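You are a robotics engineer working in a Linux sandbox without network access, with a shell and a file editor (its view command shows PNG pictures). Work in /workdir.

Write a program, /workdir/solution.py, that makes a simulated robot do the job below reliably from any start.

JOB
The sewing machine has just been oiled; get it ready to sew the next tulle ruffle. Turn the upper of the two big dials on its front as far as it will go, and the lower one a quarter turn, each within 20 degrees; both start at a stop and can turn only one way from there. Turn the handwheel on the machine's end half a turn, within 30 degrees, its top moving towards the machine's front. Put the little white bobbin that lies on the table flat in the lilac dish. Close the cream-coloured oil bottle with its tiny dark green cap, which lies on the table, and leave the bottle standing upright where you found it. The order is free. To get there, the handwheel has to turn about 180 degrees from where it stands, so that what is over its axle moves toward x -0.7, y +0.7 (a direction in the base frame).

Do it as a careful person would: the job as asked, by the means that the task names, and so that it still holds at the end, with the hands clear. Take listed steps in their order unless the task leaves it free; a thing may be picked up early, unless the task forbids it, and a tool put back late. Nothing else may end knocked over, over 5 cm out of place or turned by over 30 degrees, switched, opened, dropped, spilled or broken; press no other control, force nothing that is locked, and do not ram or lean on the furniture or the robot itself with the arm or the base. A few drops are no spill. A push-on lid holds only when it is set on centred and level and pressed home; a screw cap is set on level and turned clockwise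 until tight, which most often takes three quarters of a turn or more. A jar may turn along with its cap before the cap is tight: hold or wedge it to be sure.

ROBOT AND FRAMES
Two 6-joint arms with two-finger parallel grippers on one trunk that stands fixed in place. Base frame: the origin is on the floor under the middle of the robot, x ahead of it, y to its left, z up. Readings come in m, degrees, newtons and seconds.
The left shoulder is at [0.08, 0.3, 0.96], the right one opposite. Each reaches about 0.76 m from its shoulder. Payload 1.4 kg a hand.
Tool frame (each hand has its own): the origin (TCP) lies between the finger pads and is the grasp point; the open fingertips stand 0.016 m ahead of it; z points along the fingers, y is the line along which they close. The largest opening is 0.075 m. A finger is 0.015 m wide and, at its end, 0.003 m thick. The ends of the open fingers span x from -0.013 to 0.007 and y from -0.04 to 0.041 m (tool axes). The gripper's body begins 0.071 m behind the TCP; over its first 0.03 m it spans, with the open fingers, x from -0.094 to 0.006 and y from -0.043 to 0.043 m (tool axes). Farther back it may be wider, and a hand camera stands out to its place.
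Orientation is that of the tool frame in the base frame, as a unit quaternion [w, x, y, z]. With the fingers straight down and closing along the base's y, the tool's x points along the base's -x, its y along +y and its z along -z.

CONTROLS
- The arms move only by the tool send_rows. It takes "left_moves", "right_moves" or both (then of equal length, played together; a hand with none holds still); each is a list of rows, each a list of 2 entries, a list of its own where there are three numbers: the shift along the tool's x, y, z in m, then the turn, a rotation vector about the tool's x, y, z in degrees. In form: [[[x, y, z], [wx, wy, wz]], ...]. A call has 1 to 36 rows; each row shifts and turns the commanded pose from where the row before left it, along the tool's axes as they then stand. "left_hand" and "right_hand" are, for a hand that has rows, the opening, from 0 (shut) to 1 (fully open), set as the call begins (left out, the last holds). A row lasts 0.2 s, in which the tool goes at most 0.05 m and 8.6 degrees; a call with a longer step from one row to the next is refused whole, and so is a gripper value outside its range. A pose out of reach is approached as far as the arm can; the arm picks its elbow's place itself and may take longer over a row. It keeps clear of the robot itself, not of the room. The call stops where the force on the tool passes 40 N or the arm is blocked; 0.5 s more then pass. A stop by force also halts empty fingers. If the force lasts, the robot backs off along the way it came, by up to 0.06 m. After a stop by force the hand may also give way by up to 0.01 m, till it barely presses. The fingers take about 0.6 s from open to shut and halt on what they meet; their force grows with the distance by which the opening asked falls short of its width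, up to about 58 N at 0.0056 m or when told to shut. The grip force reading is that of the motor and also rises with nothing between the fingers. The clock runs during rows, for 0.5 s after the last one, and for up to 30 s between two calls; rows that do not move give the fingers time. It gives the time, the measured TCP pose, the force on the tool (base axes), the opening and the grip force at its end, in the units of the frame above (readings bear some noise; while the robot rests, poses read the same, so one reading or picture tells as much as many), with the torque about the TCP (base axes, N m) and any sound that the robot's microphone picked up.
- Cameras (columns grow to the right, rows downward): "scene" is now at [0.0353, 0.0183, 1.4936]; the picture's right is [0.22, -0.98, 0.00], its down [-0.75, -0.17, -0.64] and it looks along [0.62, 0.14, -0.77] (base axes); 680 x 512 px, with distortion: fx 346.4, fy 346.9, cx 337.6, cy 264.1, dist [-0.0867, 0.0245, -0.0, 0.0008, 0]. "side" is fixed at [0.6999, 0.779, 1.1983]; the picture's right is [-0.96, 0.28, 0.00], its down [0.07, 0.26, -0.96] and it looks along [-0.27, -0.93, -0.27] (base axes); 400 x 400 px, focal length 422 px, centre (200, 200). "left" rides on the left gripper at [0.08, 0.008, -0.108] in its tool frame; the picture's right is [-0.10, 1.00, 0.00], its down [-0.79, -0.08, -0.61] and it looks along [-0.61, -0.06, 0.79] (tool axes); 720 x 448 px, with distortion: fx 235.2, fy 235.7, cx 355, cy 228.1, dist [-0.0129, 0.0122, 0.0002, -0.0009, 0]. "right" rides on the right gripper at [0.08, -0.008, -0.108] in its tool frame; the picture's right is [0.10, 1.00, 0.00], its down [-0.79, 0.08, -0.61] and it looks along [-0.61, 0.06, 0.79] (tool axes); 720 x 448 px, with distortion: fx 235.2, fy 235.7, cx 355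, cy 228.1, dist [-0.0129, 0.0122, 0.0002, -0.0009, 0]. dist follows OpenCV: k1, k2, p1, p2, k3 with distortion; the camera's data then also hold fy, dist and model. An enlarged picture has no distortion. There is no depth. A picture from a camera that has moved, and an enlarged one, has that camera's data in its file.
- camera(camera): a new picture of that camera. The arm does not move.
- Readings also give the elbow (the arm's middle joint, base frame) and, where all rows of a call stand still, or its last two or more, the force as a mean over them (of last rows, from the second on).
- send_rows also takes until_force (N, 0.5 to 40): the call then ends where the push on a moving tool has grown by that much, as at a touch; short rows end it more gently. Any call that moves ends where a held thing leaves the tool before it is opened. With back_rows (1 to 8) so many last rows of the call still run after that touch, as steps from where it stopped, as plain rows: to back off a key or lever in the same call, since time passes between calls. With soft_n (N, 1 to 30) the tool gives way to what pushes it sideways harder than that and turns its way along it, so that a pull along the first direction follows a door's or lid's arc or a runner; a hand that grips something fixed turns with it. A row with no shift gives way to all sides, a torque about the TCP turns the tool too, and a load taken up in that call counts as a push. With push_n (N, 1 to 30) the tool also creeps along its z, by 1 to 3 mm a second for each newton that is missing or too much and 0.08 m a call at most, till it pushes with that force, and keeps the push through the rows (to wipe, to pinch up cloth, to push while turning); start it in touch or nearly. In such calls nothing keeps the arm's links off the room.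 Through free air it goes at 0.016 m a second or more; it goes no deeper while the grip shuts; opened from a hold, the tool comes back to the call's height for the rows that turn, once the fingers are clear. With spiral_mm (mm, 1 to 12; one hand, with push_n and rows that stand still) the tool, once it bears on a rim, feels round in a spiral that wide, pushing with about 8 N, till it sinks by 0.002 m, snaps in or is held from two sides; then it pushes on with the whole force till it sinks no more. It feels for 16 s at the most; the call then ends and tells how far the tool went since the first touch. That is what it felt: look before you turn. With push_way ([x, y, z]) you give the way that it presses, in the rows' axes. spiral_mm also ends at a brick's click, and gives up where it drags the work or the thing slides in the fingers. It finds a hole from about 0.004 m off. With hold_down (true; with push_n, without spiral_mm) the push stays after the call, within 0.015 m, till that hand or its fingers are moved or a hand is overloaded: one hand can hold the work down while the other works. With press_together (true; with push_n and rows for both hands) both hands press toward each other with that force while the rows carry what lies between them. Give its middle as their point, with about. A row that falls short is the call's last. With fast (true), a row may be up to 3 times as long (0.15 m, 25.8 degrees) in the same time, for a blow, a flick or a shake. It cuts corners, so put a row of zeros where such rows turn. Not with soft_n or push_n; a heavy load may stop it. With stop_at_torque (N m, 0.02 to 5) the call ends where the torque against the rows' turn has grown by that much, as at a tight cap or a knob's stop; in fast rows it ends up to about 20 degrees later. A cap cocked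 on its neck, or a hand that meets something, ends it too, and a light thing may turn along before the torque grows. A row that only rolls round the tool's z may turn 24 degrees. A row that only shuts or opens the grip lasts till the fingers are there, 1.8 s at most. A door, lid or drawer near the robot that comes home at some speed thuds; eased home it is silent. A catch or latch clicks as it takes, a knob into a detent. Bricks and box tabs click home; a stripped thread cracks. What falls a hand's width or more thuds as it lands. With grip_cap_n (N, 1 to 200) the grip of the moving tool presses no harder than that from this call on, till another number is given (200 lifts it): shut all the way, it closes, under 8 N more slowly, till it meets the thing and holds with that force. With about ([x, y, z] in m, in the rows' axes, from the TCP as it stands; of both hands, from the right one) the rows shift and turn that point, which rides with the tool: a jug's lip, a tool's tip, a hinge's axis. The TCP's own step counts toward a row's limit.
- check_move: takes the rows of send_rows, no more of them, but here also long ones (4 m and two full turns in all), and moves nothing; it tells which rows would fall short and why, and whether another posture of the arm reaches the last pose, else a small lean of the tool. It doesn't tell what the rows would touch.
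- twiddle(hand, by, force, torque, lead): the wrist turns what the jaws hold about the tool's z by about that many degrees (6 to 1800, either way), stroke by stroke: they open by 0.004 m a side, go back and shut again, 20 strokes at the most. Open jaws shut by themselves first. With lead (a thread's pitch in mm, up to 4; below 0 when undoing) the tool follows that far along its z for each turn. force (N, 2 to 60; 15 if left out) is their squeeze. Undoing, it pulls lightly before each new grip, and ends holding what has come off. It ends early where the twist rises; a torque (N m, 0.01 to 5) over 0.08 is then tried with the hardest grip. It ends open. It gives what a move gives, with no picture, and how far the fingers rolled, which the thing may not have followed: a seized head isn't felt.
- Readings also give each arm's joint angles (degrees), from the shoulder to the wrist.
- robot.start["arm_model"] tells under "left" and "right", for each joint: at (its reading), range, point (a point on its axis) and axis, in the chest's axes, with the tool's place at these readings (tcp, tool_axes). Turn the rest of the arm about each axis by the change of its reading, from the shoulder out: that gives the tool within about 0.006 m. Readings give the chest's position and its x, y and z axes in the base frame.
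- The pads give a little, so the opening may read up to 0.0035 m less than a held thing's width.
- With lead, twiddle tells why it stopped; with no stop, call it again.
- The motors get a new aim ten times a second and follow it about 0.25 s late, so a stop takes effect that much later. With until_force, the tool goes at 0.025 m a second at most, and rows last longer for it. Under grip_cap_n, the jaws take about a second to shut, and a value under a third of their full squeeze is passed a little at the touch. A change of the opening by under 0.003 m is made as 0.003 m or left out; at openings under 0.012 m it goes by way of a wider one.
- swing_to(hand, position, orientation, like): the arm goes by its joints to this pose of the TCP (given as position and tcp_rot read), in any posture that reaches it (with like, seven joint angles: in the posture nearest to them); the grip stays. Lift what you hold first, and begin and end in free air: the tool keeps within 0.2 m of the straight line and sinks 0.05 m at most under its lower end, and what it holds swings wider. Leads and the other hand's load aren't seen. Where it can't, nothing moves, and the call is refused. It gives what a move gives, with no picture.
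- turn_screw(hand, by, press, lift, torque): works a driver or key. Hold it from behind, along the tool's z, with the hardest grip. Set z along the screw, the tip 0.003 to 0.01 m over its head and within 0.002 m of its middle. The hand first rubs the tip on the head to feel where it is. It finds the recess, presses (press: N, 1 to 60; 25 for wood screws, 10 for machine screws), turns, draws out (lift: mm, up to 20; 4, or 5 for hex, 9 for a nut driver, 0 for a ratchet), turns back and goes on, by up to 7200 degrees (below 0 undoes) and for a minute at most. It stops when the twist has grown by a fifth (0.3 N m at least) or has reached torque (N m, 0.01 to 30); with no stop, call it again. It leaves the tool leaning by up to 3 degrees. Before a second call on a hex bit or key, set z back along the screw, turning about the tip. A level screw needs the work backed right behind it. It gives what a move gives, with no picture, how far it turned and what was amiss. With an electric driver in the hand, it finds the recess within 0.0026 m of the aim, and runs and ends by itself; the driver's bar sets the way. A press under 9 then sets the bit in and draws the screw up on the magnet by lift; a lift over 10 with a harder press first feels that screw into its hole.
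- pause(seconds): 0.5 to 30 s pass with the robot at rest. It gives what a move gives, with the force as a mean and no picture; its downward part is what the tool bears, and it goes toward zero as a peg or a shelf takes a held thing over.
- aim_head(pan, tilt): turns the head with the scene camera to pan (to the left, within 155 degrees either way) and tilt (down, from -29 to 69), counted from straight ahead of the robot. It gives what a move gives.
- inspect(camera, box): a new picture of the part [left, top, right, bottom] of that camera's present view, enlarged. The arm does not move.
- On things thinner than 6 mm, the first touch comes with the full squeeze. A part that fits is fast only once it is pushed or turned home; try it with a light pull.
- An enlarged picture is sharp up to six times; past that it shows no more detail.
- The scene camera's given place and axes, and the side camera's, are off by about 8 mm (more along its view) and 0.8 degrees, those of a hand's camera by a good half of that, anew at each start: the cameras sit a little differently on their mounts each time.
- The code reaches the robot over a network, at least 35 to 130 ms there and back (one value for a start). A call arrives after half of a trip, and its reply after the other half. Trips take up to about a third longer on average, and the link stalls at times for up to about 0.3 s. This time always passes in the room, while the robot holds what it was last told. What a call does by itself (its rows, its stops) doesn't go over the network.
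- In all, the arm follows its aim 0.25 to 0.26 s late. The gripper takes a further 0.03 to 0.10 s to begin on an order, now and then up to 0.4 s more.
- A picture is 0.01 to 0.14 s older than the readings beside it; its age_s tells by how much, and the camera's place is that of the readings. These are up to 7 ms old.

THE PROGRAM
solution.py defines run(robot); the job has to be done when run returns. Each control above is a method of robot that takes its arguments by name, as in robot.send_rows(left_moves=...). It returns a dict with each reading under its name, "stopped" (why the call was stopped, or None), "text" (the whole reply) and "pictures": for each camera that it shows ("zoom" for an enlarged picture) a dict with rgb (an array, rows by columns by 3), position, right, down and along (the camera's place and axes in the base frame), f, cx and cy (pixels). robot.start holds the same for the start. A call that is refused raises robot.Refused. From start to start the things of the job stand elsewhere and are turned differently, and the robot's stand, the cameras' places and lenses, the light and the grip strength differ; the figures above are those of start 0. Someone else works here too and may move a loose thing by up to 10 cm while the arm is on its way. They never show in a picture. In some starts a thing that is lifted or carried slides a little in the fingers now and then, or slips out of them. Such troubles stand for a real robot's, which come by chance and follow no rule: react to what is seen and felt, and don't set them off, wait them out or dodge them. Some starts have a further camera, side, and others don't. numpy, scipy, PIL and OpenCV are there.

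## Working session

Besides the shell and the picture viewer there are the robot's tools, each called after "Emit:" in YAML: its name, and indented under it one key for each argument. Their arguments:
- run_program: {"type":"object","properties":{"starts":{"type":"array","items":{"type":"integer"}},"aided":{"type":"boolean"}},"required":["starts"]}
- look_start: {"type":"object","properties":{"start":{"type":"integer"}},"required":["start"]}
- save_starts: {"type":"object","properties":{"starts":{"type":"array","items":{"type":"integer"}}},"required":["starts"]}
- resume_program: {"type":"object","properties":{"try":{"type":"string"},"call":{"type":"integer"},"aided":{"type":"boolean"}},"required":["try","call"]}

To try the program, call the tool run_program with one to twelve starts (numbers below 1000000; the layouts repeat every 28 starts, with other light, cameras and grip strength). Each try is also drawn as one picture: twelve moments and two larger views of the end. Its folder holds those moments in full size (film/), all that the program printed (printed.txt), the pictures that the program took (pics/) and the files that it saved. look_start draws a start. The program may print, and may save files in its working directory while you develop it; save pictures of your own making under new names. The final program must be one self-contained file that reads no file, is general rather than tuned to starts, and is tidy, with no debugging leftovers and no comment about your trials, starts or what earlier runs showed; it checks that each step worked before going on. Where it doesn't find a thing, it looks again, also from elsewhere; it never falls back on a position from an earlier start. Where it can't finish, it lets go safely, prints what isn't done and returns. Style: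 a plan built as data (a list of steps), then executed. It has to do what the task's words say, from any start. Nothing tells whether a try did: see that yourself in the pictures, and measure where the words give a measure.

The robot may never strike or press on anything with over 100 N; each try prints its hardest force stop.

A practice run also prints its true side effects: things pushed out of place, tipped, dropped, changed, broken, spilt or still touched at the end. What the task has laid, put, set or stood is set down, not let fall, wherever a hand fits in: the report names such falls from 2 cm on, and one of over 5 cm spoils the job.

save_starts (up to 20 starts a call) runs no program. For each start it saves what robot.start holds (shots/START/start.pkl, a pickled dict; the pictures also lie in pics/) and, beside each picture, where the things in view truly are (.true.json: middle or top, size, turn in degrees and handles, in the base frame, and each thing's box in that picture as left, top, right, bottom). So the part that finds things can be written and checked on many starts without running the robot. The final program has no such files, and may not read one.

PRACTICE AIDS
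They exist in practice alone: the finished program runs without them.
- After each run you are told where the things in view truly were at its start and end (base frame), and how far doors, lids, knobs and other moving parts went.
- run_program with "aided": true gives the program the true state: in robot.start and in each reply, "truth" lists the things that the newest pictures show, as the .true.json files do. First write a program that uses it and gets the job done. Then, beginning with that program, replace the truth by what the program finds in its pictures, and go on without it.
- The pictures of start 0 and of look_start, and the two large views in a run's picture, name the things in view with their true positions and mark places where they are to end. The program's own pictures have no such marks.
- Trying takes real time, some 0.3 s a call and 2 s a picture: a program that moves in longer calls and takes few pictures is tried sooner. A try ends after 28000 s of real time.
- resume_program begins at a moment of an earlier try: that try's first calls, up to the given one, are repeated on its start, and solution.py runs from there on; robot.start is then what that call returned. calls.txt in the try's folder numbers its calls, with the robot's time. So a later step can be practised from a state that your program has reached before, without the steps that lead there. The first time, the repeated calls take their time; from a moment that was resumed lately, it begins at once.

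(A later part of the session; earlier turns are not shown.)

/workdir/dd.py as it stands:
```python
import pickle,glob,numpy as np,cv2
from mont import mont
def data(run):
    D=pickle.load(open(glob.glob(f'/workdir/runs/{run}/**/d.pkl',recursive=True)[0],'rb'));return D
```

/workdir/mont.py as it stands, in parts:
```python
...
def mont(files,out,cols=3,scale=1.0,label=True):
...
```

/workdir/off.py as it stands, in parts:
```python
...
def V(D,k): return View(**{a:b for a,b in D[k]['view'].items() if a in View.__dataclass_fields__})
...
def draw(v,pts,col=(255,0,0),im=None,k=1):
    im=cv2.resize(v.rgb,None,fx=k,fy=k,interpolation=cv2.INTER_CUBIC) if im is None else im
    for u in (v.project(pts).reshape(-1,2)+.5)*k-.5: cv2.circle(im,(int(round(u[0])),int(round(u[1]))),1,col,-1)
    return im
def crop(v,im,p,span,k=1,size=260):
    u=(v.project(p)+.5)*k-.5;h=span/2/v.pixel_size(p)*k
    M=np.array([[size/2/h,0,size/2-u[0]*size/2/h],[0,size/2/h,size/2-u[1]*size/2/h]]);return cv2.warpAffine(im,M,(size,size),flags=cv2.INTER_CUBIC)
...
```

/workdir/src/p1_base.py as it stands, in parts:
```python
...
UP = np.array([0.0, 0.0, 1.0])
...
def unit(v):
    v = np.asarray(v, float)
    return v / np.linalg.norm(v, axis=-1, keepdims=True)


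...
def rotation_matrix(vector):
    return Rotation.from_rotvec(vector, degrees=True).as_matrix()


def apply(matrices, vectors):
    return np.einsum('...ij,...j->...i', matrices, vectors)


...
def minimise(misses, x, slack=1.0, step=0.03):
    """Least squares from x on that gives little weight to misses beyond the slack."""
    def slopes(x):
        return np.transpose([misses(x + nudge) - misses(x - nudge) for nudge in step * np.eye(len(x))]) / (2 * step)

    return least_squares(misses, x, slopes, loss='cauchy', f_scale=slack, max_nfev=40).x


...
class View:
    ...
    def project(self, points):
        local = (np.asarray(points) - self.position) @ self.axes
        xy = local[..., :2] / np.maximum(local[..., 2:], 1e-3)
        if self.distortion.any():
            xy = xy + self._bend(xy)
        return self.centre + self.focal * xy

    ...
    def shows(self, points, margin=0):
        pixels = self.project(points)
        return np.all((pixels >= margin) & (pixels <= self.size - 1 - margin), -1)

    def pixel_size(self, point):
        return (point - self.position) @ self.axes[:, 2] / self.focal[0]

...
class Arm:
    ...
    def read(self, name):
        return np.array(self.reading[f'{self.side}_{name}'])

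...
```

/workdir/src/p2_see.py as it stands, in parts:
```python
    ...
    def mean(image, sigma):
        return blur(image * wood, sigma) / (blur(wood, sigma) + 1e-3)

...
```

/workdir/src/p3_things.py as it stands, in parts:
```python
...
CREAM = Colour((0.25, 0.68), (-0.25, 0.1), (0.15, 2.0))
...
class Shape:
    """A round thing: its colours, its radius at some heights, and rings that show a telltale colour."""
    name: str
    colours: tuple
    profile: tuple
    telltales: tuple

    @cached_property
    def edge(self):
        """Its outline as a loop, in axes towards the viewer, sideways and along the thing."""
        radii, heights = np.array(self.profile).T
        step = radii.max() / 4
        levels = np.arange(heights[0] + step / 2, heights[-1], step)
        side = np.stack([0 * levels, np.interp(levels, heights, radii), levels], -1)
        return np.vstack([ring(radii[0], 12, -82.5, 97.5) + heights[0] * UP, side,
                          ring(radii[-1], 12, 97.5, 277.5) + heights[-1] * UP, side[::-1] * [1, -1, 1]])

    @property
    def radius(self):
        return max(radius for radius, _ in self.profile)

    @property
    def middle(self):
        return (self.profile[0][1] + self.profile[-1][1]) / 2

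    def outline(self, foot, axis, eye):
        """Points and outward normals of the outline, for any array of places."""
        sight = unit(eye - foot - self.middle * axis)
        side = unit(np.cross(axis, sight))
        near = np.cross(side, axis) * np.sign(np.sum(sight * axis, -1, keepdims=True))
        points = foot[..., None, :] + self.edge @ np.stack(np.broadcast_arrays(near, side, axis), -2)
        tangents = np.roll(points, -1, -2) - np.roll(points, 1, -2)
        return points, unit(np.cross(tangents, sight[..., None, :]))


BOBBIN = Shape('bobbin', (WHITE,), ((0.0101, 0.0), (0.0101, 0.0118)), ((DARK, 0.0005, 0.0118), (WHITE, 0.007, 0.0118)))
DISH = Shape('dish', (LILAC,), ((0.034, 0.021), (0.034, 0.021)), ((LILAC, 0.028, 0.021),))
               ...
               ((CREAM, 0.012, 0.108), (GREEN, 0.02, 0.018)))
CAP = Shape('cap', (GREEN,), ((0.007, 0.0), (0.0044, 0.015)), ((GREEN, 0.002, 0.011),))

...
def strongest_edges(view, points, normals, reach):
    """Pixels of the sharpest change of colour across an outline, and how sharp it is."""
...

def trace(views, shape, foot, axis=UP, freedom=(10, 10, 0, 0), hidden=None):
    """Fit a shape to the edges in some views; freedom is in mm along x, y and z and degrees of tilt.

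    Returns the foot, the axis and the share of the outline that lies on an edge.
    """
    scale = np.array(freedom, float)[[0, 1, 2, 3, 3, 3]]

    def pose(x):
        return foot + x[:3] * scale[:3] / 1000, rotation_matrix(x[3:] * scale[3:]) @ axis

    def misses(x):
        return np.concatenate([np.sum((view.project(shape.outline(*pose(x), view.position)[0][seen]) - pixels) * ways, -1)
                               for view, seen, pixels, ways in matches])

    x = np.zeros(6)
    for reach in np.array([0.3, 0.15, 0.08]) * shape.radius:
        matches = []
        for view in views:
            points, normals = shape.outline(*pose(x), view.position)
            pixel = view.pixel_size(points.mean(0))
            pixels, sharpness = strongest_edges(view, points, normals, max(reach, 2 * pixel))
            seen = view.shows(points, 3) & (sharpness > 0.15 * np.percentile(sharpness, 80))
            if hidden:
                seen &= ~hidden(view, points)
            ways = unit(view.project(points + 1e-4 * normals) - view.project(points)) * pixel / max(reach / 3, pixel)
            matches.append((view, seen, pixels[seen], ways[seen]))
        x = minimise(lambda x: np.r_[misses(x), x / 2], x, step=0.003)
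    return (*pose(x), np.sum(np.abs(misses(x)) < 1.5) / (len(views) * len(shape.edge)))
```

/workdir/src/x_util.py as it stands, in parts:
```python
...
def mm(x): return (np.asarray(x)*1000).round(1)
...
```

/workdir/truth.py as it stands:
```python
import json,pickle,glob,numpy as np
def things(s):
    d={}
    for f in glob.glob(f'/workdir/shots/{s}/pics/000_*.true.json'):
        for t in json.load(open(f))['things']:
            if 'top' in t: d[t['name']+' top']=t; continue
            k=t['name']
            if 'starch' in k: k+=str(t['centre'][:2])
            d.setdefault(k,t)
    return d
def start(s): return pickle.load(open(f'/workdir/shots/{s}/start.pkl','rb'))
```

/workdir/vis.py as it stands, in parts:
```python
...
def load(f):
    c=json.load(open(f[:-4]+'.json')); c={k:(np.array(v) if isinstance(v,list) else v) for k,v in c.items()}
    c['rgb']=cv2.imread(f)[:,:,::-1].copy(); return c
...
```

```bash
cd /workdir; python - <<'E'
p=open('src/p3_things.py').read()
a=p.index("    @cached_property\n    def edge");b=p.index("    @property\n    def radius")
p=p[:a]+'''    def edge(self, sight):
        """Points and outward normals of the outline seen from a direction, in axes near, sideways and along."""
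        radii, heights = np.array([(0, self.profile[0][1]), *self.profile, (0, self.profile[-1][1])]).T
        bearings = np.arccos(np.clip(np.diff(radii) * sight[2] / (np.diff(heights) * sight[0] + 1e-12), -1, 1))
        knots = np.stack([np.repeat(radii, 2)[1:-1], np.repeat(heights, 2)[1:-1], np.repeat(bearings, 2)], -1)
        radius, height, bearing = np.concatenate(np.linspace(knots[:-1], knots[1:], 60, False, axis=1)).T
        points = np.stack([radius * np.cos(bearing), radius * np.sin(bearing), height], -1)
        normals = np.cross(np.diff(points, axis=0), sight)
        lengths = np.cumsum(np.linalg.norm(normals, axis=1) * (points[1:, 1] > 1e-6))
        chosen = np.searchsorted(lengths, np.arange(0.5, lengths[-1] / self.spacing) * self.spacing)
        points, normals = points[chosen], unit(normals[chosen])
        rays = points[:, None] + np.linspace(0.1, 2, 20)[:, None] * self.radius * sight
        inside = np.interp(rays[..., 2], heights, radii, 0, 0) - np.linalg.norm(rays[..., :2], axis=-1)
        visible = inside.max(1) < 0.01 * self.radius
        return [np.vstack([half[visible], half[visible] * [1, -1, 1]]) for half in (points, normals)]

    @property
    def spacing(self):
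        return self.radius / (4 if self.telltales else 10)

'''+p[b:]
a=p.index("    def outline(self");b=p.index("BOBBIN = ")
p=p[:a]+'''    def outline(self, foot, axis, eye):
        """Points and outward normals of the outline, for any array of places."""
        sight = unit(eye - foot - self.middle * axis)
        side = unit(np.cross(axis, sight))
        axes = np.stack(np.broadcast_arrays(np.cross(side, axis), side, axis), -2)
        points, normals = self.edge(unit(apply(axes, sight).reshape(-1, 3).mean(0)))
        return foot[..., None, :] + points @ axes, normals @ axes


'''+p[b:]
a=p.index("    scale = np.array(freedom")
p=p[:a]+'''    scale = np.array(freedom, float)[[0, 1, 2, 3, 3, 3]]

    def pose(x):
        return foot + x[:3] * scale[:3] / 1000, rotation_matrix(x[3:] * scale[3:])

    def misses(x):
        place, rotation = pose(x)
        return np.sum((view.project(place + local @ rotation.T) - pixels) * ways, -1)

    x = np.zeros(6)
    for reach in np.array([0.3, 0.15, 0.08]) * shape.radius:
        place, rotation = pose(x)
        points, normals = shape.outline(place, rotation @ axis, view.position)
        pixel = view.pixel_size(points.mean(0))
        pixels, sharpness = strongest_edges(view, points, normals, max(reach, 2 * pixel))
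        seen = view.shows(points, 3) & (sharpness > 0.15 * np.percentile(sharpness, 80))
        if hidden:
            seen &= ~hidden(points)
        ways = unit(view.project(points + 1e-4 * normals) - view.project(points)) * pixel / max(reach / 3, pixel)
        local, pixels, ways = (points[seen] - place) @ rotation, pixels[seen], ways[seen]
        x = minimise(lambda x: np.r_[misses(x), x / 2], x, step=0.003)
    place, rotation = pose(x)
    return place, rotation @ axis, np.sum(np.abs(misses(x)) < 1.5) / len(points)
'''
p=p.replace("def trace(views, shape","def trace(view, shape").replace("to the edges in some views;","to the edges in a view;")
p=p.replace("CAP = Shape","NECK = Shape('nozzle', (CREAM,), ((0.0215, 0.085), (0.0215, 0.102), (0.011, 0.112), (0.011, 0.123), (0.0047, 0.123), (0.002, 0.137)), ())\nCAP = Shape")
open('src/p3_things.py','w').write(p)
import re
for f in('src/p6_bench.py','src/p7_knobs.py'):
    p=open(f).read();p=re.sub(r'trace\(\[(.*?)\], ',r'trace(\1, ',p);open(f,'w').write(p)
E
grep -n "trace(" src/p[4-9]*.py
cat >> off.py <<'E'
def D(run): return pickle.load(open(f'/workdir/runs/{run}/data.pkl','rb'))
E
cat > t28.py <<'E'
exec(open('off.py').read())
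ims=[]
for r,bot,ks in(('017_start0',[.4851,-.1452,.7572],('nozzle175','over')),('017_start5',[.4022,-.0922,.7516],('nozzle175','over'))):
  d=D(r)
  for k in ks:
    v=V(d,k);f=np.array(bot)
    for i in range(2): f,_,sh=trace(v,NECK,f,UP,(10,10,10,0))
    print(r,k,mm(f-bot),sh,np.linalg.norm(f+.12*UP-v.position))
    P,N=NECK.outline(f,UP,v.position);im=draw(v,P,k=2);im=draw(v,P+.001*N,(0,0,255),im,k=2);ims.append(crop(v,im,f+.115*UP,.075,2,640)[::-1,::-1].copy())
mont(ims,'/tmp/m.png',2,1)
E
python t28.py
```

```text
src/p6_bench.py:78:        foot = bench.places[shape.name] = trace(bench.glance(foot + shape.middle * UP, 0.2), shape, foot)[0]
src/p7_knobs.py:52:    seen, _, share = trace(view, WHEEL_RIM, centre, axis, (6, 6, 6, 0))
017_start0 nozzle175 [ 6.5  2.1 -4.3] 0.42045454545454547 0.1694402672666461
017_start0 over [ 4.4  1.8 -3.2] 0.5238095238095238 0.15643325148169207
017_start5 nozzle175 [ 1.  -0.6 -1.7] 0.45454545454545453 0.18056784955070077
017_start5 over [ 0.1  1.9 -0.9] 0.4090909090909091 0.16253850923015362
```

View /tmp/m.png

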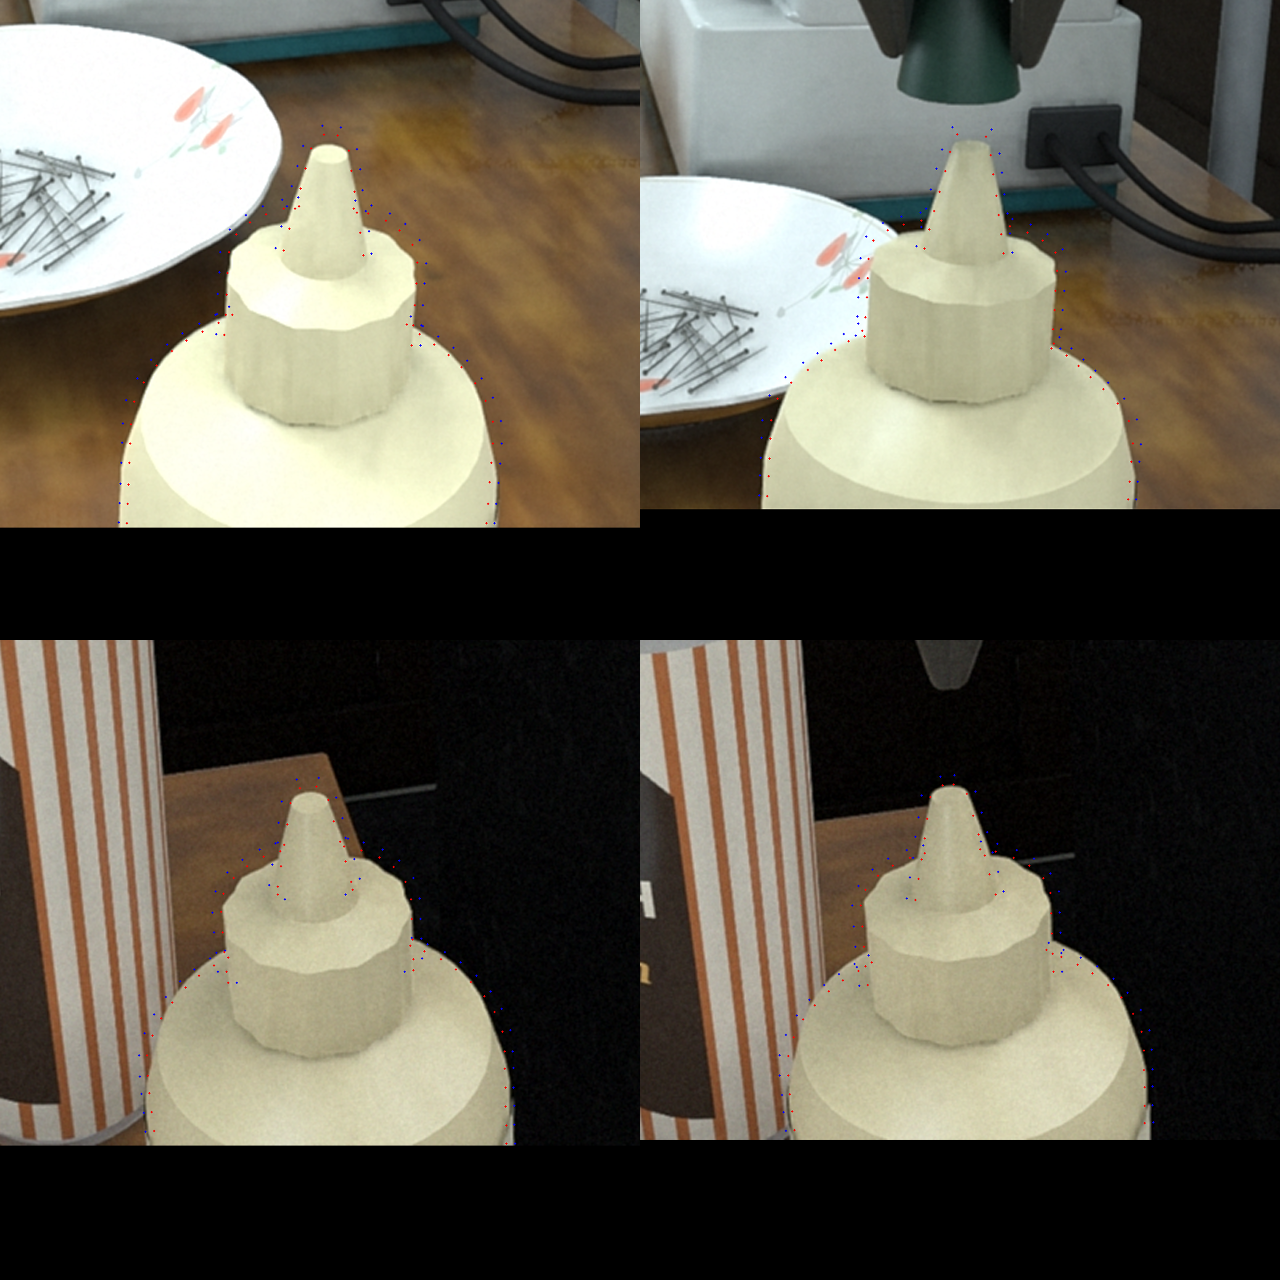

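```bash
cd /workdir; cat > t29.py <<'E'
exec(open('off.py').read())
def mk(x):
    h0,r1,h1,r2,h2,h3,r4,h4,h5,r6=np.array(x)/1000
    return Shape('n',(CREAM,),((.0215,.07),(.0215,h0),(r1,h1),(r2,h2),(r2,h3),(r4,h4),(r4*.97,h5),(r6,.137)),())
x=np.array([96,19.4,102,10.7,110,121.9,4.8,124.3,126.5,2.1]);Vs=[]
for r,bot,ks in(('017_start0',[.4851,-.1452,.7572],('nozzle175','nozzle147','bottle147')),('017_start5',[.4022,-.0922,.7516],('nozzle175','over','bottle147'))):
  d=D(r)
  for k in ks:
    v=V(d,k);f=np.array(bot)
    for i in range(3): f,_,sh=trace(v,mk(x),f,UP,(10,10,10,0))
    Vs.append([v,f,np.array(bot)])
def cost(x,S=None):
    S=mk(x);o=[]
    for v,f,_ in Vs:
        P,N=S.outline(f,UP,v.position);px,sharp=strongest_edges(v,P,N,.0012);ok=v.shows(P,3)&(sharp>.2*np.percentile(sharp,80))
        o.append(np.minimum(np.linalg.norm(px-v.project(P),axis=1)*v.pixel_size(f+.12*UP)*1000,.6)[ok].mean())
    return np.mean(o)
for it,st in enumerate((.6,.4,.3,.2,.15,.1,.1)):
    c=cost(x)
    for k in range(len(x)):
        for s in(st,-st):
            while True:
                y=x.copy();y[k]+=s*(1 if k in(1,3,6,9) else 2);cy=cost(y)
                if cy<c-1e-4: x,c=y,cy
                else: break
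    for e in Vs: e[1],_,sh=trace(e[0],mk(x),e[1],UP,(10,10,10,0))
    print(x.round(1),round(c,3))
ims=[]
for v,f,b in Vs:
    print(mm(f-b),trace(v,mk(x),f,UP,(10,10,10,0))[2]);im=draw(v,mk(x).outline(f,UP,v.position)[0],k=2);ims.append(crop(v,im,f+.11*UP,.075,2,420)[::-1,::-1].copy())
mont(ims,'/tmp/m.png',3,1)
E
python t29.py
```

```text
[ 97.2  19.4 102.   10.7 110.  121.9   4.2 125.5 125.3   2.1] 0.276
[ 95.6  19.8 102.   10.3 110.  121.9   4.2 125.5 125.3   1.3] 0.249
[ 95.   19.8 102.   10.3 110.  123.1   4.2 126.1 125.3   1.3] 0.208
[ 94.6  19.8 102.   10.5 109.6 122.7   4.2 125.7 124.9   1.3] 0.202
[ 94.6  19.5 102.3  10.3 109.6 122.7   4.2 125.7 125.2   1.2] 0.187
[ 95.   19.5 102.3  10.3 109.6 123.1   4.2 125.9 125.2   1.2] 0.184
[ 94.8  19.5 102.3  10.3 109.6 123.1   4.2 125.7 125.2   1.2] 0.177
[ 0.8 -0.4  1.5] 0.41836734693877553
[0.  0.2 1.1] 0.40816326530612246
[-0.8 -0.4  1.5] 0.6
[-1.6  2.9  4.4] 0.41
[-1.4  3.9  4.2] 0.37755102040816324
[-3.4  5.1  5.2] 0.54
```

View /tmp/m.png

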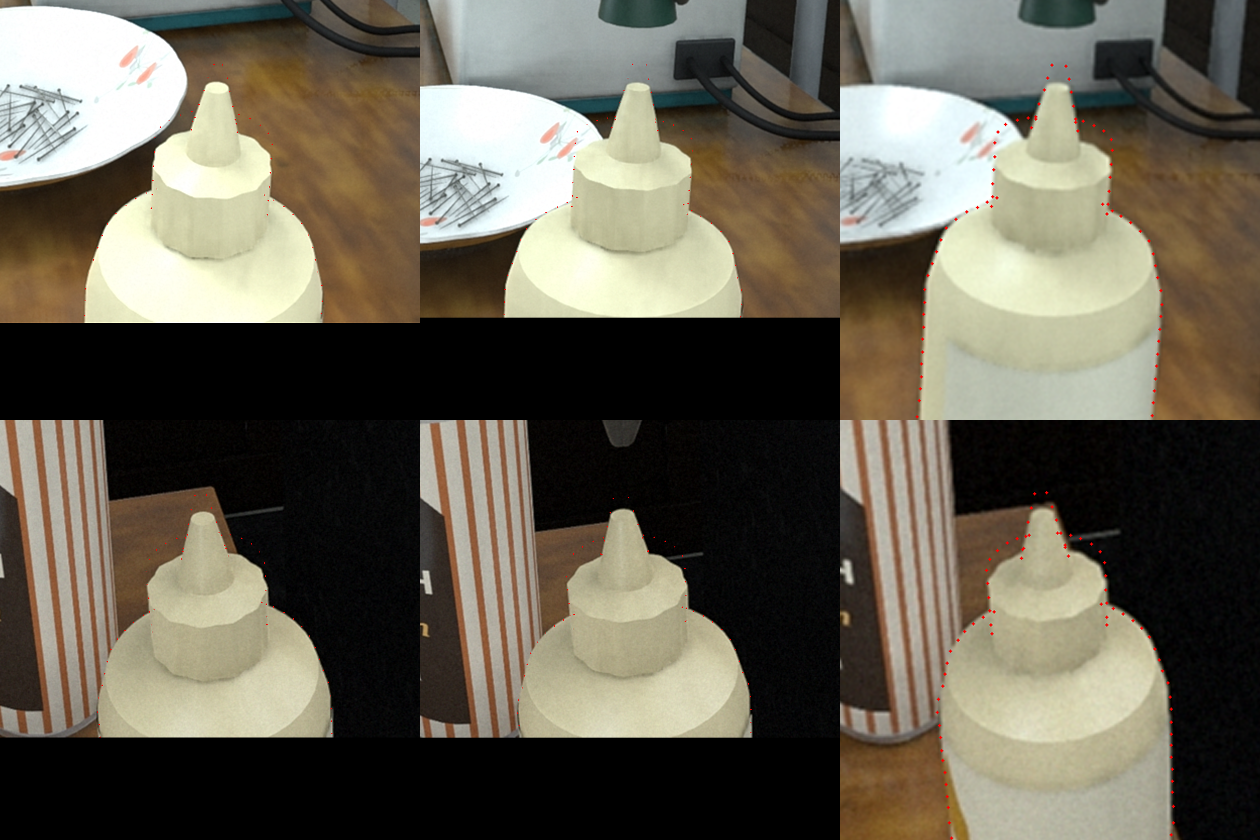

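```bash
cd /workdir && ls && wc -l src/*.py && cat src/p1_base.py
```

```text
__pycache__
an1.py
ba.py
ba2.pkl
ba2.py
coll.py
dd.py
e1.py
e10.py
e11.py
e12.py
e2.py
e3.py
e4.py
e5.py
e6.py
e7.py
e8.py
e9.py
kin.py
lib0.py
lib1.py
lib2.py
m1.py
m2.py
m3.py
mk.sh
mont.py
off.py
pics
rect.py
runs
sh.py
shots
solution.py
src
start0
t1.py
t10.py
t11.py
t12.py
t13.py
t14.py
t15.py
t16.py
t17.py
t18.py
t19.py
t2.py
t20.py
t21.py
t22.py
t23.py
t24.py
t25.py
t26.py
t27.py
t28.py
t29.py
t3.py
t4.py
t5.py
t6.py
t7.py
t8.py
t9.py
truth.py
vis.py
  402 src/p1_base.py
   80 src/p2_see.py
  150 src/p3_things.py
  185 src/p4_machine.py
  144 src/p5_room.py
   79 src/p6_bench.py
   99 src/p7_knobs.py
   25 src/p8_things.py
   27 src/x_util.py
 1191 total
"""Get a freshly oiled sewing machine ready: two dials, the handwheel, a bobbin and a bottle cap.

Lengths are in metres and angles in degrees. The head camera surveys the table, the hand
cameras are registered against that survey, and every step is measured again after it is done.
"""
import heapq
from dataclasses import dataclass, replace
from functools import cached_property

import cv2
import numpy as np
from scipy import ndimage
from scipy.optimize import least_squares
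from scipy.spatial.transform import Rotation

UP = np.array([0.0, 0.0, 1.0])
TABLE = 0.75
FINGERTIP = np.array([0.0, 0.0, 0.016])
FULL_OPENING = 0.075


class Trouble(Exception):
    """A step did not go as planned; the message says what was seen or felt."""


# ---------------------------------------------------------------- geometry

def unit(v):
    v = np.asarray(v, float)
    return v / np.linalg.norm(v, axis=-1, keepdims=True)


def turn(axis, degrees):
    """Rotation matrices about one axis, for one angle or an array of them."""
    degrees = np.asarray(degrees, float)
    vectors = degrees.reshape(-1, 1) * unit(axis)
    return Rotation.from_rotvec(vectors, degrees=True).as_matrix().reshape(degrees.shape + (3, 3))


def rotation_vector(matrix):
    flat = Rotation.from_matrix(matrix.reshape(-1, 3, 3)).as_rotvec(degrees=True)
    return flat.reshape(matrix.shape[:-1])


def rotation_matrix(vector):
    return Rotation.from_rotvec(vector, degrees=True).as_matrix()


def apply(matrices, vectors):
    return np.einsum('...ij,...j->...i', matrices, vectors)


def pointing(heading, dip, roll=0.0):
    """Tool axes for fingers that point along a heading, dipped below level, camera underneath."""
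    level = np.array([[0.0, 0.0, 1.0], [0.0, 1.0, 0.0], [-1.0, 0.0, 0.0]])
    return turn(UP, heading) @ turn([0, 1, 0], dip) @ turn([1, 0, 0], roll) @ level


def ring(radius, count=24, first=0.0, last=360.0):
    angles = np.radians(np.linspace(first, last, count, endpoint=False))
    return radius * np.stack([np.cos(angles), np.sin(angles), np.zeros(count)], -1)


def grid(*axes):
    return np.stack(np.meshgrid(*axes, indexing='ij'), -1).reshape(-1, len(axes))


def wrap(degrees):
    return (degrees + 180.0) % 360.0 - 180.0


def minimise(misses, x, slack=1.0, step=0.03):
    """Least squares from x on that gives little weight to misses beyond the slack."""
    def slopes(x):
        return np.transpose([misses(x + nudge) - misses(x - nudge) for nudge in step * np.eye(len(x))]) / (2 * step)

    return least_squares(misses, x, slopes, loss='cauchy', f_scale=slack, max_nfev=40).x


# ---------------------------------------------------------------- pictures

def blur(image, sigma):
    return cv2.GaussianBlur(np.asarray(image, np.float32), (0, 0), sigma)


@dataclass
class View:
    """A picture with its camera; the columns of axes are right, down and along."""
    rgb: np.ndarray
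    position: np.ndarray
    axes: np.ndarray
    focal: np.ndarray
    centre: np.ndarray
    distortion: np.ndarray

    @classmethod
    def of(cls, picture):
        axes = np.array([picture[name] for name in ('right', 'down', 'along')], float).T
        return cls(np.asarray(picture['rgb']), np.array(picture['position'], float),
                   Rotation.from_matrix(axes).as_matrix(),
                   np.array([picture['f'], picture.get('fy', picture['f'])], float),
                   np.array([picture['cx'], picture['cy']], float),
                   np.array(picture.get('dist', np.zeros(5)), float))

    @property
    def size(self):
        return np.array(self.rgb.shape[1::-1])

    @cached_property
    def smooth(self):
        return blur(self.rgb, 0.7)

    @cached_property
    def tones(self):
        """Coolness, pinkness and lightness of each pixel, as logarithms relative to the table's wood."""
        pixels = self.smooth[::3, ::3].reshape(-1, 3) + 4
        red, green, blue = pixels.T
        wood = pixels[(red > 1.2 * green) & (green > 1.2 * blue) & (red > 40)]
        if len(wood) < 300:
            wood = np.percentile(pixels, 90, axis=0, keepdims=True) * [0.68, 0.5, 0.325]
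        relative = np.log((self.smooth + 4) / np.median(wood, 0))
        return (relative @ [[-1, 1, 0], [0, -2, 1], [1, 1, 0]]).astype(np.float32)

    def _bend(self, xy):
        k1, k2, p1, p2, k3 = self.distortion
        x, y = xy[..., 0], xy[..., 1]
        r2 = np.minimum(x * x + y * y, 4.0)
        radial = k1 * r2 + k2 * r2 ** 2 + k3 * r2 ** 3
        return np.stack([x * radial + 2 * p1 * x * y + p2 * (r2 + 2 * x * x),
                         y * radial + p1 * (r2 + 2 * y * y) + 2 * p2 * x * y], -1)

    def project(self, points):
        local = (np.asarray(points) - self.position) @ self.axes
        xy = local[..., :2] / np.maximum(local[..., 2:], 1e-3)
        if self.distortion.any():
            xy = xy + self._bend(xy)
        return self.centre + self.focal * xy

    def rays(self, pixels):
        seen = xy = (np.asarray(pixels, float) - self.centre) / self.focal
        for _ in range(8):
            xy = seen - self._bend(xy)
        return unit(np.concatenate([xy, np.ones_like(xy[..., :1])], -1) @ self.axes.T)

    def at_height(self, pixels, height):
        rays = self.rays(pixels)
        return self.position + rays * (height - self.position[2]) / rays[..., 2:]

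    def shows(self, points, margin=0):
        pixels = self.project(points)
        return np.all((pixels >= margin) & (pixels <= self.size - 1 - margin), -1)

    def pixel_size(self, point):
        return (point - self.position) @ self.axes[:, 2] / self.focal[0]

    def sample(self, image, points, outside=0.0):
        """Values of an image of this view where the points appear."""
        pixels = self.project(points)
        flat = pixels.reshape(-1, 2).T[::-1]
        planes = image[..., None] if image.ndim == 2 else image
        values = [ndimage.map_coordinates(planes[..., k], flat, np.float32, order=1, cval=outside)
                  for k in range(planes.shape[2])]
        return np.stack(values, -1).reshape(pixels.shape[:-1] + image.shape[2:])

    def moved(self, shift, rotation):
        return replace(self, position=self.position + shift, axes=rotation @ self.axes)

    def box_around(self, point, span):
        half = max(span / 2 / self.pixel_size(point), 12)
        middle = np.clip(self.project(point), 8, self.size - 8)
        corners = np.clip([middle - half, middle + half], 0, self.size)
        return [int(v) for v in corners.ravel()]


# ---------------------------------------------------------------- arms

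class Arm:
    """One arm, moved in joint space.

    The motors' readings differ from the true joint angles by an offset that the cameras measure.
    Poses given to and taken from this class are true ones.
    """
    JOINTS = [0, 1, 3, 4, 5, 6]
    PLAY = np.array([0.15, 0.5, 0.3, 0.15, 0.2, 0.15])
    STIFFNESS = np.array([1.4, 1.4, 1.4, 0.175, 0.175, 0.175])
    MOBILITY = np.array([1.0, 0.5, 1.0, 1.5, 1.0, 0.3])

    def __init__(self, robot, side):
        self.robot, self.side, self.reading = robot, side, robot.start
        model = robot.start['arm_model'][side]
        chest = np.array(robot.start['chest position'])
        self.zero = np.array(model['at'])[self.JOINTS]
        self.limits = np.array(model['range'])[self.JOINTS]
        self.pivots = np.array(model['point'])[self.JOINTS] + chest
        self.spindles = unit(np.array(model['axis'])[self.JOINTS])
        self.tcp = np.array(model['tcp']) + chest
        self.tool = Rotation.from_matrix(np.array(model['tool_axes']).T).as_matrix()
        self.offset = np.zeros(6)
        self.aim = self.motors
        point, axes = self.forward(self.aim)
        camera = View.of(robot.start['pictures'][side])
        self.mount = replace(camera, position=(camera.position - point) @ axes, axes=axes.T @ camera.axes)
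        self.mount_error = np.zeros(3)

    def chain(self, joints):
        """Tool point, tool axes, joint pivots and joint spindles for any array of joint angles."""
        joints = np.asarray(joints, float)
        axes, shift = np.eye(3), np.zeros(joints.shape[:-1] + (3,))
        pivots, spindles = [], []
        for k in range(6):
            pivots.append(apply(axes, self.pivots[k]) + shift)
            spindles.append(np.broadcast_to(apply(axes, self.spindles[k]), shift.shape))
            axes = axes @ turn(self.spindles[k], joints[..., k] - self.zero[k])
            shift = pivots[k] - apply(axes, self.pivots[k])
        return apply(axes, self.tcp) + shift, axes @ self.tool, np.stack(pivots, -2), np.stack(spindles, -2)

    def forward(self, joints):
        return self.chain(joints)[:2]

    def linearise(self, joints, point, axes):
        """The Jacobian (per degree) and the remaining shift and turn (radians) to a pose."""
        at, facing, pivots, spindles = self.chain(joints)
        columns = np.concatenate([np.cross(spindles, at[..., None, :] - pivots), spindles], -1)
        twist = np.radians(rotation_vector(axes @ np.swapaxes(facing, -1, -2)))
        return np.radians(np.swapaxes(columns, -1, -2)), np.concatenate([point - at, twist], -1)

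    def inverse(self, point, axes, seed=None):
        """Joint angles for any array of poses, and whether each is reached with room to spare."""
        shape = np.broadcast_shapes(np.shape(point)[:-1], np.shape(axes)[:-2])
        joints = np.broadcast_to([0, 25, 100, 0, 90, 0] if seed is None else seed, shape + (6,))
        scale = np.array([1, 1, 1, 0.2, 0.2, 0.2])
        for _ in range(25):
            jacobian, error = self.linearise(joints, point, axes)
            jacobian, error = jacobian * scale[:, None], error * scale
            miss = np.linalg.norm(error, axis=-1)
            if miss.max() < 2e-5:
                break
            across = np.swapaxes(jacobian, -1, -2)
            step = np.linalg.solve(across @ jacobian + 2e-8 * np.eye(6), across @ error[..., None])[..., 0]
            step /= np.maximum(1, np.abs(step).max(-1, keepdims=True) / 25)
            joints = np.clip(joints + step, *(self.limits.T + self.offset))
        return joints, (miss < 5e-4) & self.allowed(joints)

    def allowed(self, joints, slack=0.0):
        """Whether postures keep off the joint limits and the stretched elbow and folded wrist."""
        low = np.maximum(self.limits[:, 0] + 3, [-180, -180, 30, -180, 14, -180])
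        high = np.minimum(self.limits[:, 1] - 3, [180, 180, 165, 180, 166, 180])
        motors = joints - self.offset
        return np.all((motors >= low - slack) & (motors <= high + slack), -1)

    def read(self, name):
        return np.array(self.reading[f'{self.side}_{name}'])

    @property
    def motors(self):
        """The motors' angles, refined with the finer reading of the tool's pose."""
        joints = self.read('joint angles')[self.JOINTS]
        axes = Rotation.from_quat(np.roll(self.read('tcp_rot'), -1)).as_matrix()
        jacobian, error = self.linearise(joints, self.read('position'), axes)
        weight = 1 / np.array([5e-5, 5e-5, 5e-5, 1e-3, 1e-3, 1e-3])
        system = np.vstack([jacobian * weight[:, None], np.eye(6) / 0.03])
        return joints + np.linalg.lstsq(system, np.r_[error * weight, np.zeros(6)], rcond=None)[0]

    @property
    def joints(self):
        return self.motors + self.offset

    @property
    def point(self):
        return self.forward(self.joints)[0]

    @property
    def axes(self):
        return self.forward(self.joints)[1]

    @property
    def width(self):
        return float(self.read('gripper_width'))

    def anchor(self):
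        """Set the commanded pose to where the tool is, so that it is known exactly."""
        self.aim = self.motors
        point, axes = self.forward(self.aim)
        self.reading = self.robot.swing_to(
            hand=self.side, position=point.tolist(), like=self.read('joint angles').tolist(),
            orientation=np.roll(Rotation.from_matrix(axes).as_quat(), 1).tolist())

    def command(self, aims, opening=None, **options):
        """Send one row for each set of motor angles."""
        for first in range(0, len(aims), 36):
            points, axes = self.forward(np.vstack([self.aim, aims[first:first + 36]]))
            back = np.swapaxes(axes[:-1], -1, -2)
            rows = np.stack([apply(back, np.diff(points, axis=0)), rotation_vector(back @ axes[1:])], 1)
            options[f'{self.side}_moves'] = rows.tolist()
            if opening is not None:
                options[f'{self.side}_hand'] = float(np.clip(opening / FULL_OPENING, 0, 1))
            self.reading = self.robot.send_rows(**options)
            self.aim = np.array(aims[first:first + 36][-1])
            if self.reading['stopped']:
                reason = self.reading['stopped']
                self.anchor()
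                raise Trouble(f'the {self.side} arm was stopped ({reason})')

    def steer(self, aims, speed=0.2, **options):
        """Run through a list of motor angles at an even pace that eases in and out."""
        aims = np.vstack([self.aim, aims])
        dense = np.concatenate([np.linspace(a, b, 8, endpoint=False) for a, b in zip(aims, aims[1:])] + [aims[-1:]])
        points, axes = self.forward(dense)
        twist = np.linalg.norm(rotation_vector(np.swapaxes(axes[:-1], -1, -2) @ axes[1:]), axis=-1)
        effort = np.max([np.linalg.norm(np.diff(points, axis=0), axis=-1), twist * 0.0055,
                         np.abs(np.diff(dense, axis=0)).max(-1) * 0.004], 0)
        rows = np.r_[0, np.cumsum(effort + 1e-9)] / (0.2 * speed)
        pace = np.r_[0.5, np.ones(max(int(np.ceil(rows[-1] - 1)), 0)), 0.4, 0.1]
        marks = np.cumsum(pace) / pace.sum() * rows[-1]
        self.command(np.stack([np.interp(marks, rows, column) for column in dense.T], -1), **options)

    def follow(self, path, speed=0.2, **options):
        """Follow true joint angles, leading each motor by the play in its joint."""
        path = np.atleast_2d(path) - self.offset
        steps = np.diff(np.vstack([self.motors, path]), axis=0)
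        lead, aims = self.aim - self.motors, []
        for target, step in zip(path, steps):
            lead = np.clip(lead + 4 * step, -self.PLAY, self.PLAY)
            aims.append(target + lead)
        self.steer(aims, speed, **options)

    def trail(self, points, axes):
        """Joint angles along a run of close poses, each solved from the one before."""
        path = [self.joints]
        for point, facing in zip(points, axes):
            joints, _ = self.inverse(point, facing, path[-1])
            if (np.linalg.norm(self.forward(joints)[0] - point) > 0.003 or np.abs(joints - path[-1]).max() > 25
                    or not self.allowed(joints, slack=10)):
                raise Trouble(f'the {self.side} arm cannot reach {np.round(point, 3)}')
            path.append(joints)
        return np.array(path[1:])

    def line(self, point, axes=None):
        """Joint angles along the straight line from the present pose to another."""
        start, facing = self.forward(self.joints)
        twist = rotation_vector((facing if axes is None else axes) @ facing.T)
        count = int(max(np.linalg.norm(point - start) / 0.01, np.linalg.norm(twist) / 5)) + 1
        share = np.arange(1, count + 1)[:, None] / count
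        return self.trail(start + share * (point - start), rotation_matrix(share * twist) @ facing)

    def slide(self, point, axes=None, speed=0.08, **options):
        self.follow(self.line(point, axes), speed, **options)

    def settle(self, point, tolerance=0.001, tries=8):
        """Creep onto a point, favouring the joints that have the least play to take up."""
        tolerance = np.broadcast_to(tolerance, 3)
        play = self.PLAY.copy()
        for _ in range(tries):
            jacobian, error = self.linearise(self.joints, point, self.axes)
            if np.linalg.norm(error[:3] / tolerance) < 1:
                break
            before, mobility = self.motors, self.MOBILITY
            for _ in range(3):
                step = mobility * (np.linalg.pinv(jacobian[:3] * mobility) @ error[:3])
                slack = np.maximum(play - np.sign(step) * (self.aim - before), 0)
                mobility = self.MOBILITY / (1 + slack / 0.4)
            push = step + np.sign(step) * np.minimum(slack, 5 * np.abs(step))
            self.command([self.aim + push / 2, self.aim + push, self.aim + push])
        return point - self.point

    def bearing(self, joints, force, tip):
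        """Motor angles at which a point of the tool, held in this posture, pushes with a force."""
        point, axes, pivots, spindles = self.chain(joints)
        torques = np.cross(spindles, point + axes @ tip - pivots) @ force
        return joints - self.offset + torques / self.STIFFNESS

    def grip(self, opening, force=None):
        """Set the opening and wait for the fingers."""
        options = {} if force is None else {'grip_cap_n': force}
        self.command([self.aim] * 5, opening, **options)

    def expected_view(self, joints=None):
        point, axes = self.forward(self.joints if joints is None else joints)
        return replace(self.mount, position=point + axes @ (self.mount.position + self.mount_error),
                       axes=axes @ self.mount.axes)

    def look(self, point=None, span=None):
        """A picture from the hand, enlarged around a point if one is given, with its true camera."""
        if point is None:
            picture = self.robot.camera(camera=self.side)['pictures'][self.side]
        else:
            box = self.expected_view().box_around(point, span)
            picture = self.robot.inspect(camera=self.side, box=box)['pictures']['zoom']
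        view = View.of(picture)
        (read_point, read_axes), (point, axes) = self.forward(self.motors), self.forward(self.joints)
        place = (view.position - read_point) @ read_axes + self.mount_error
        return replace(view, position=point + axes @ place, axes=axes @ read_axes.T @ view.axes)

    def calibrate(self, view, fitted):
        """Correct the joint offsets, given a hand view and where its camera has proved to be."""
        rotation = fitted.axes @ view.axes.T
        point, axes = fitted.position + rotation @ (self.point - view.position), rotation @ self.axes
        weight, before = np.repeat([1 / 0.0005, 1 / np.radians(0.3)], 3), self.offset
        for _ in range(3):
            jacobian, error = self.linearise(self.joints, point, axes)
            system = np.vstack([jacobian * weight[:, None], np.eye(6) / 2])
            self.offset = self.offset + np.linalg.lstsq(system, np.r_[error * weight, (before - self.offset) / 2], rcond=None)[0]
```

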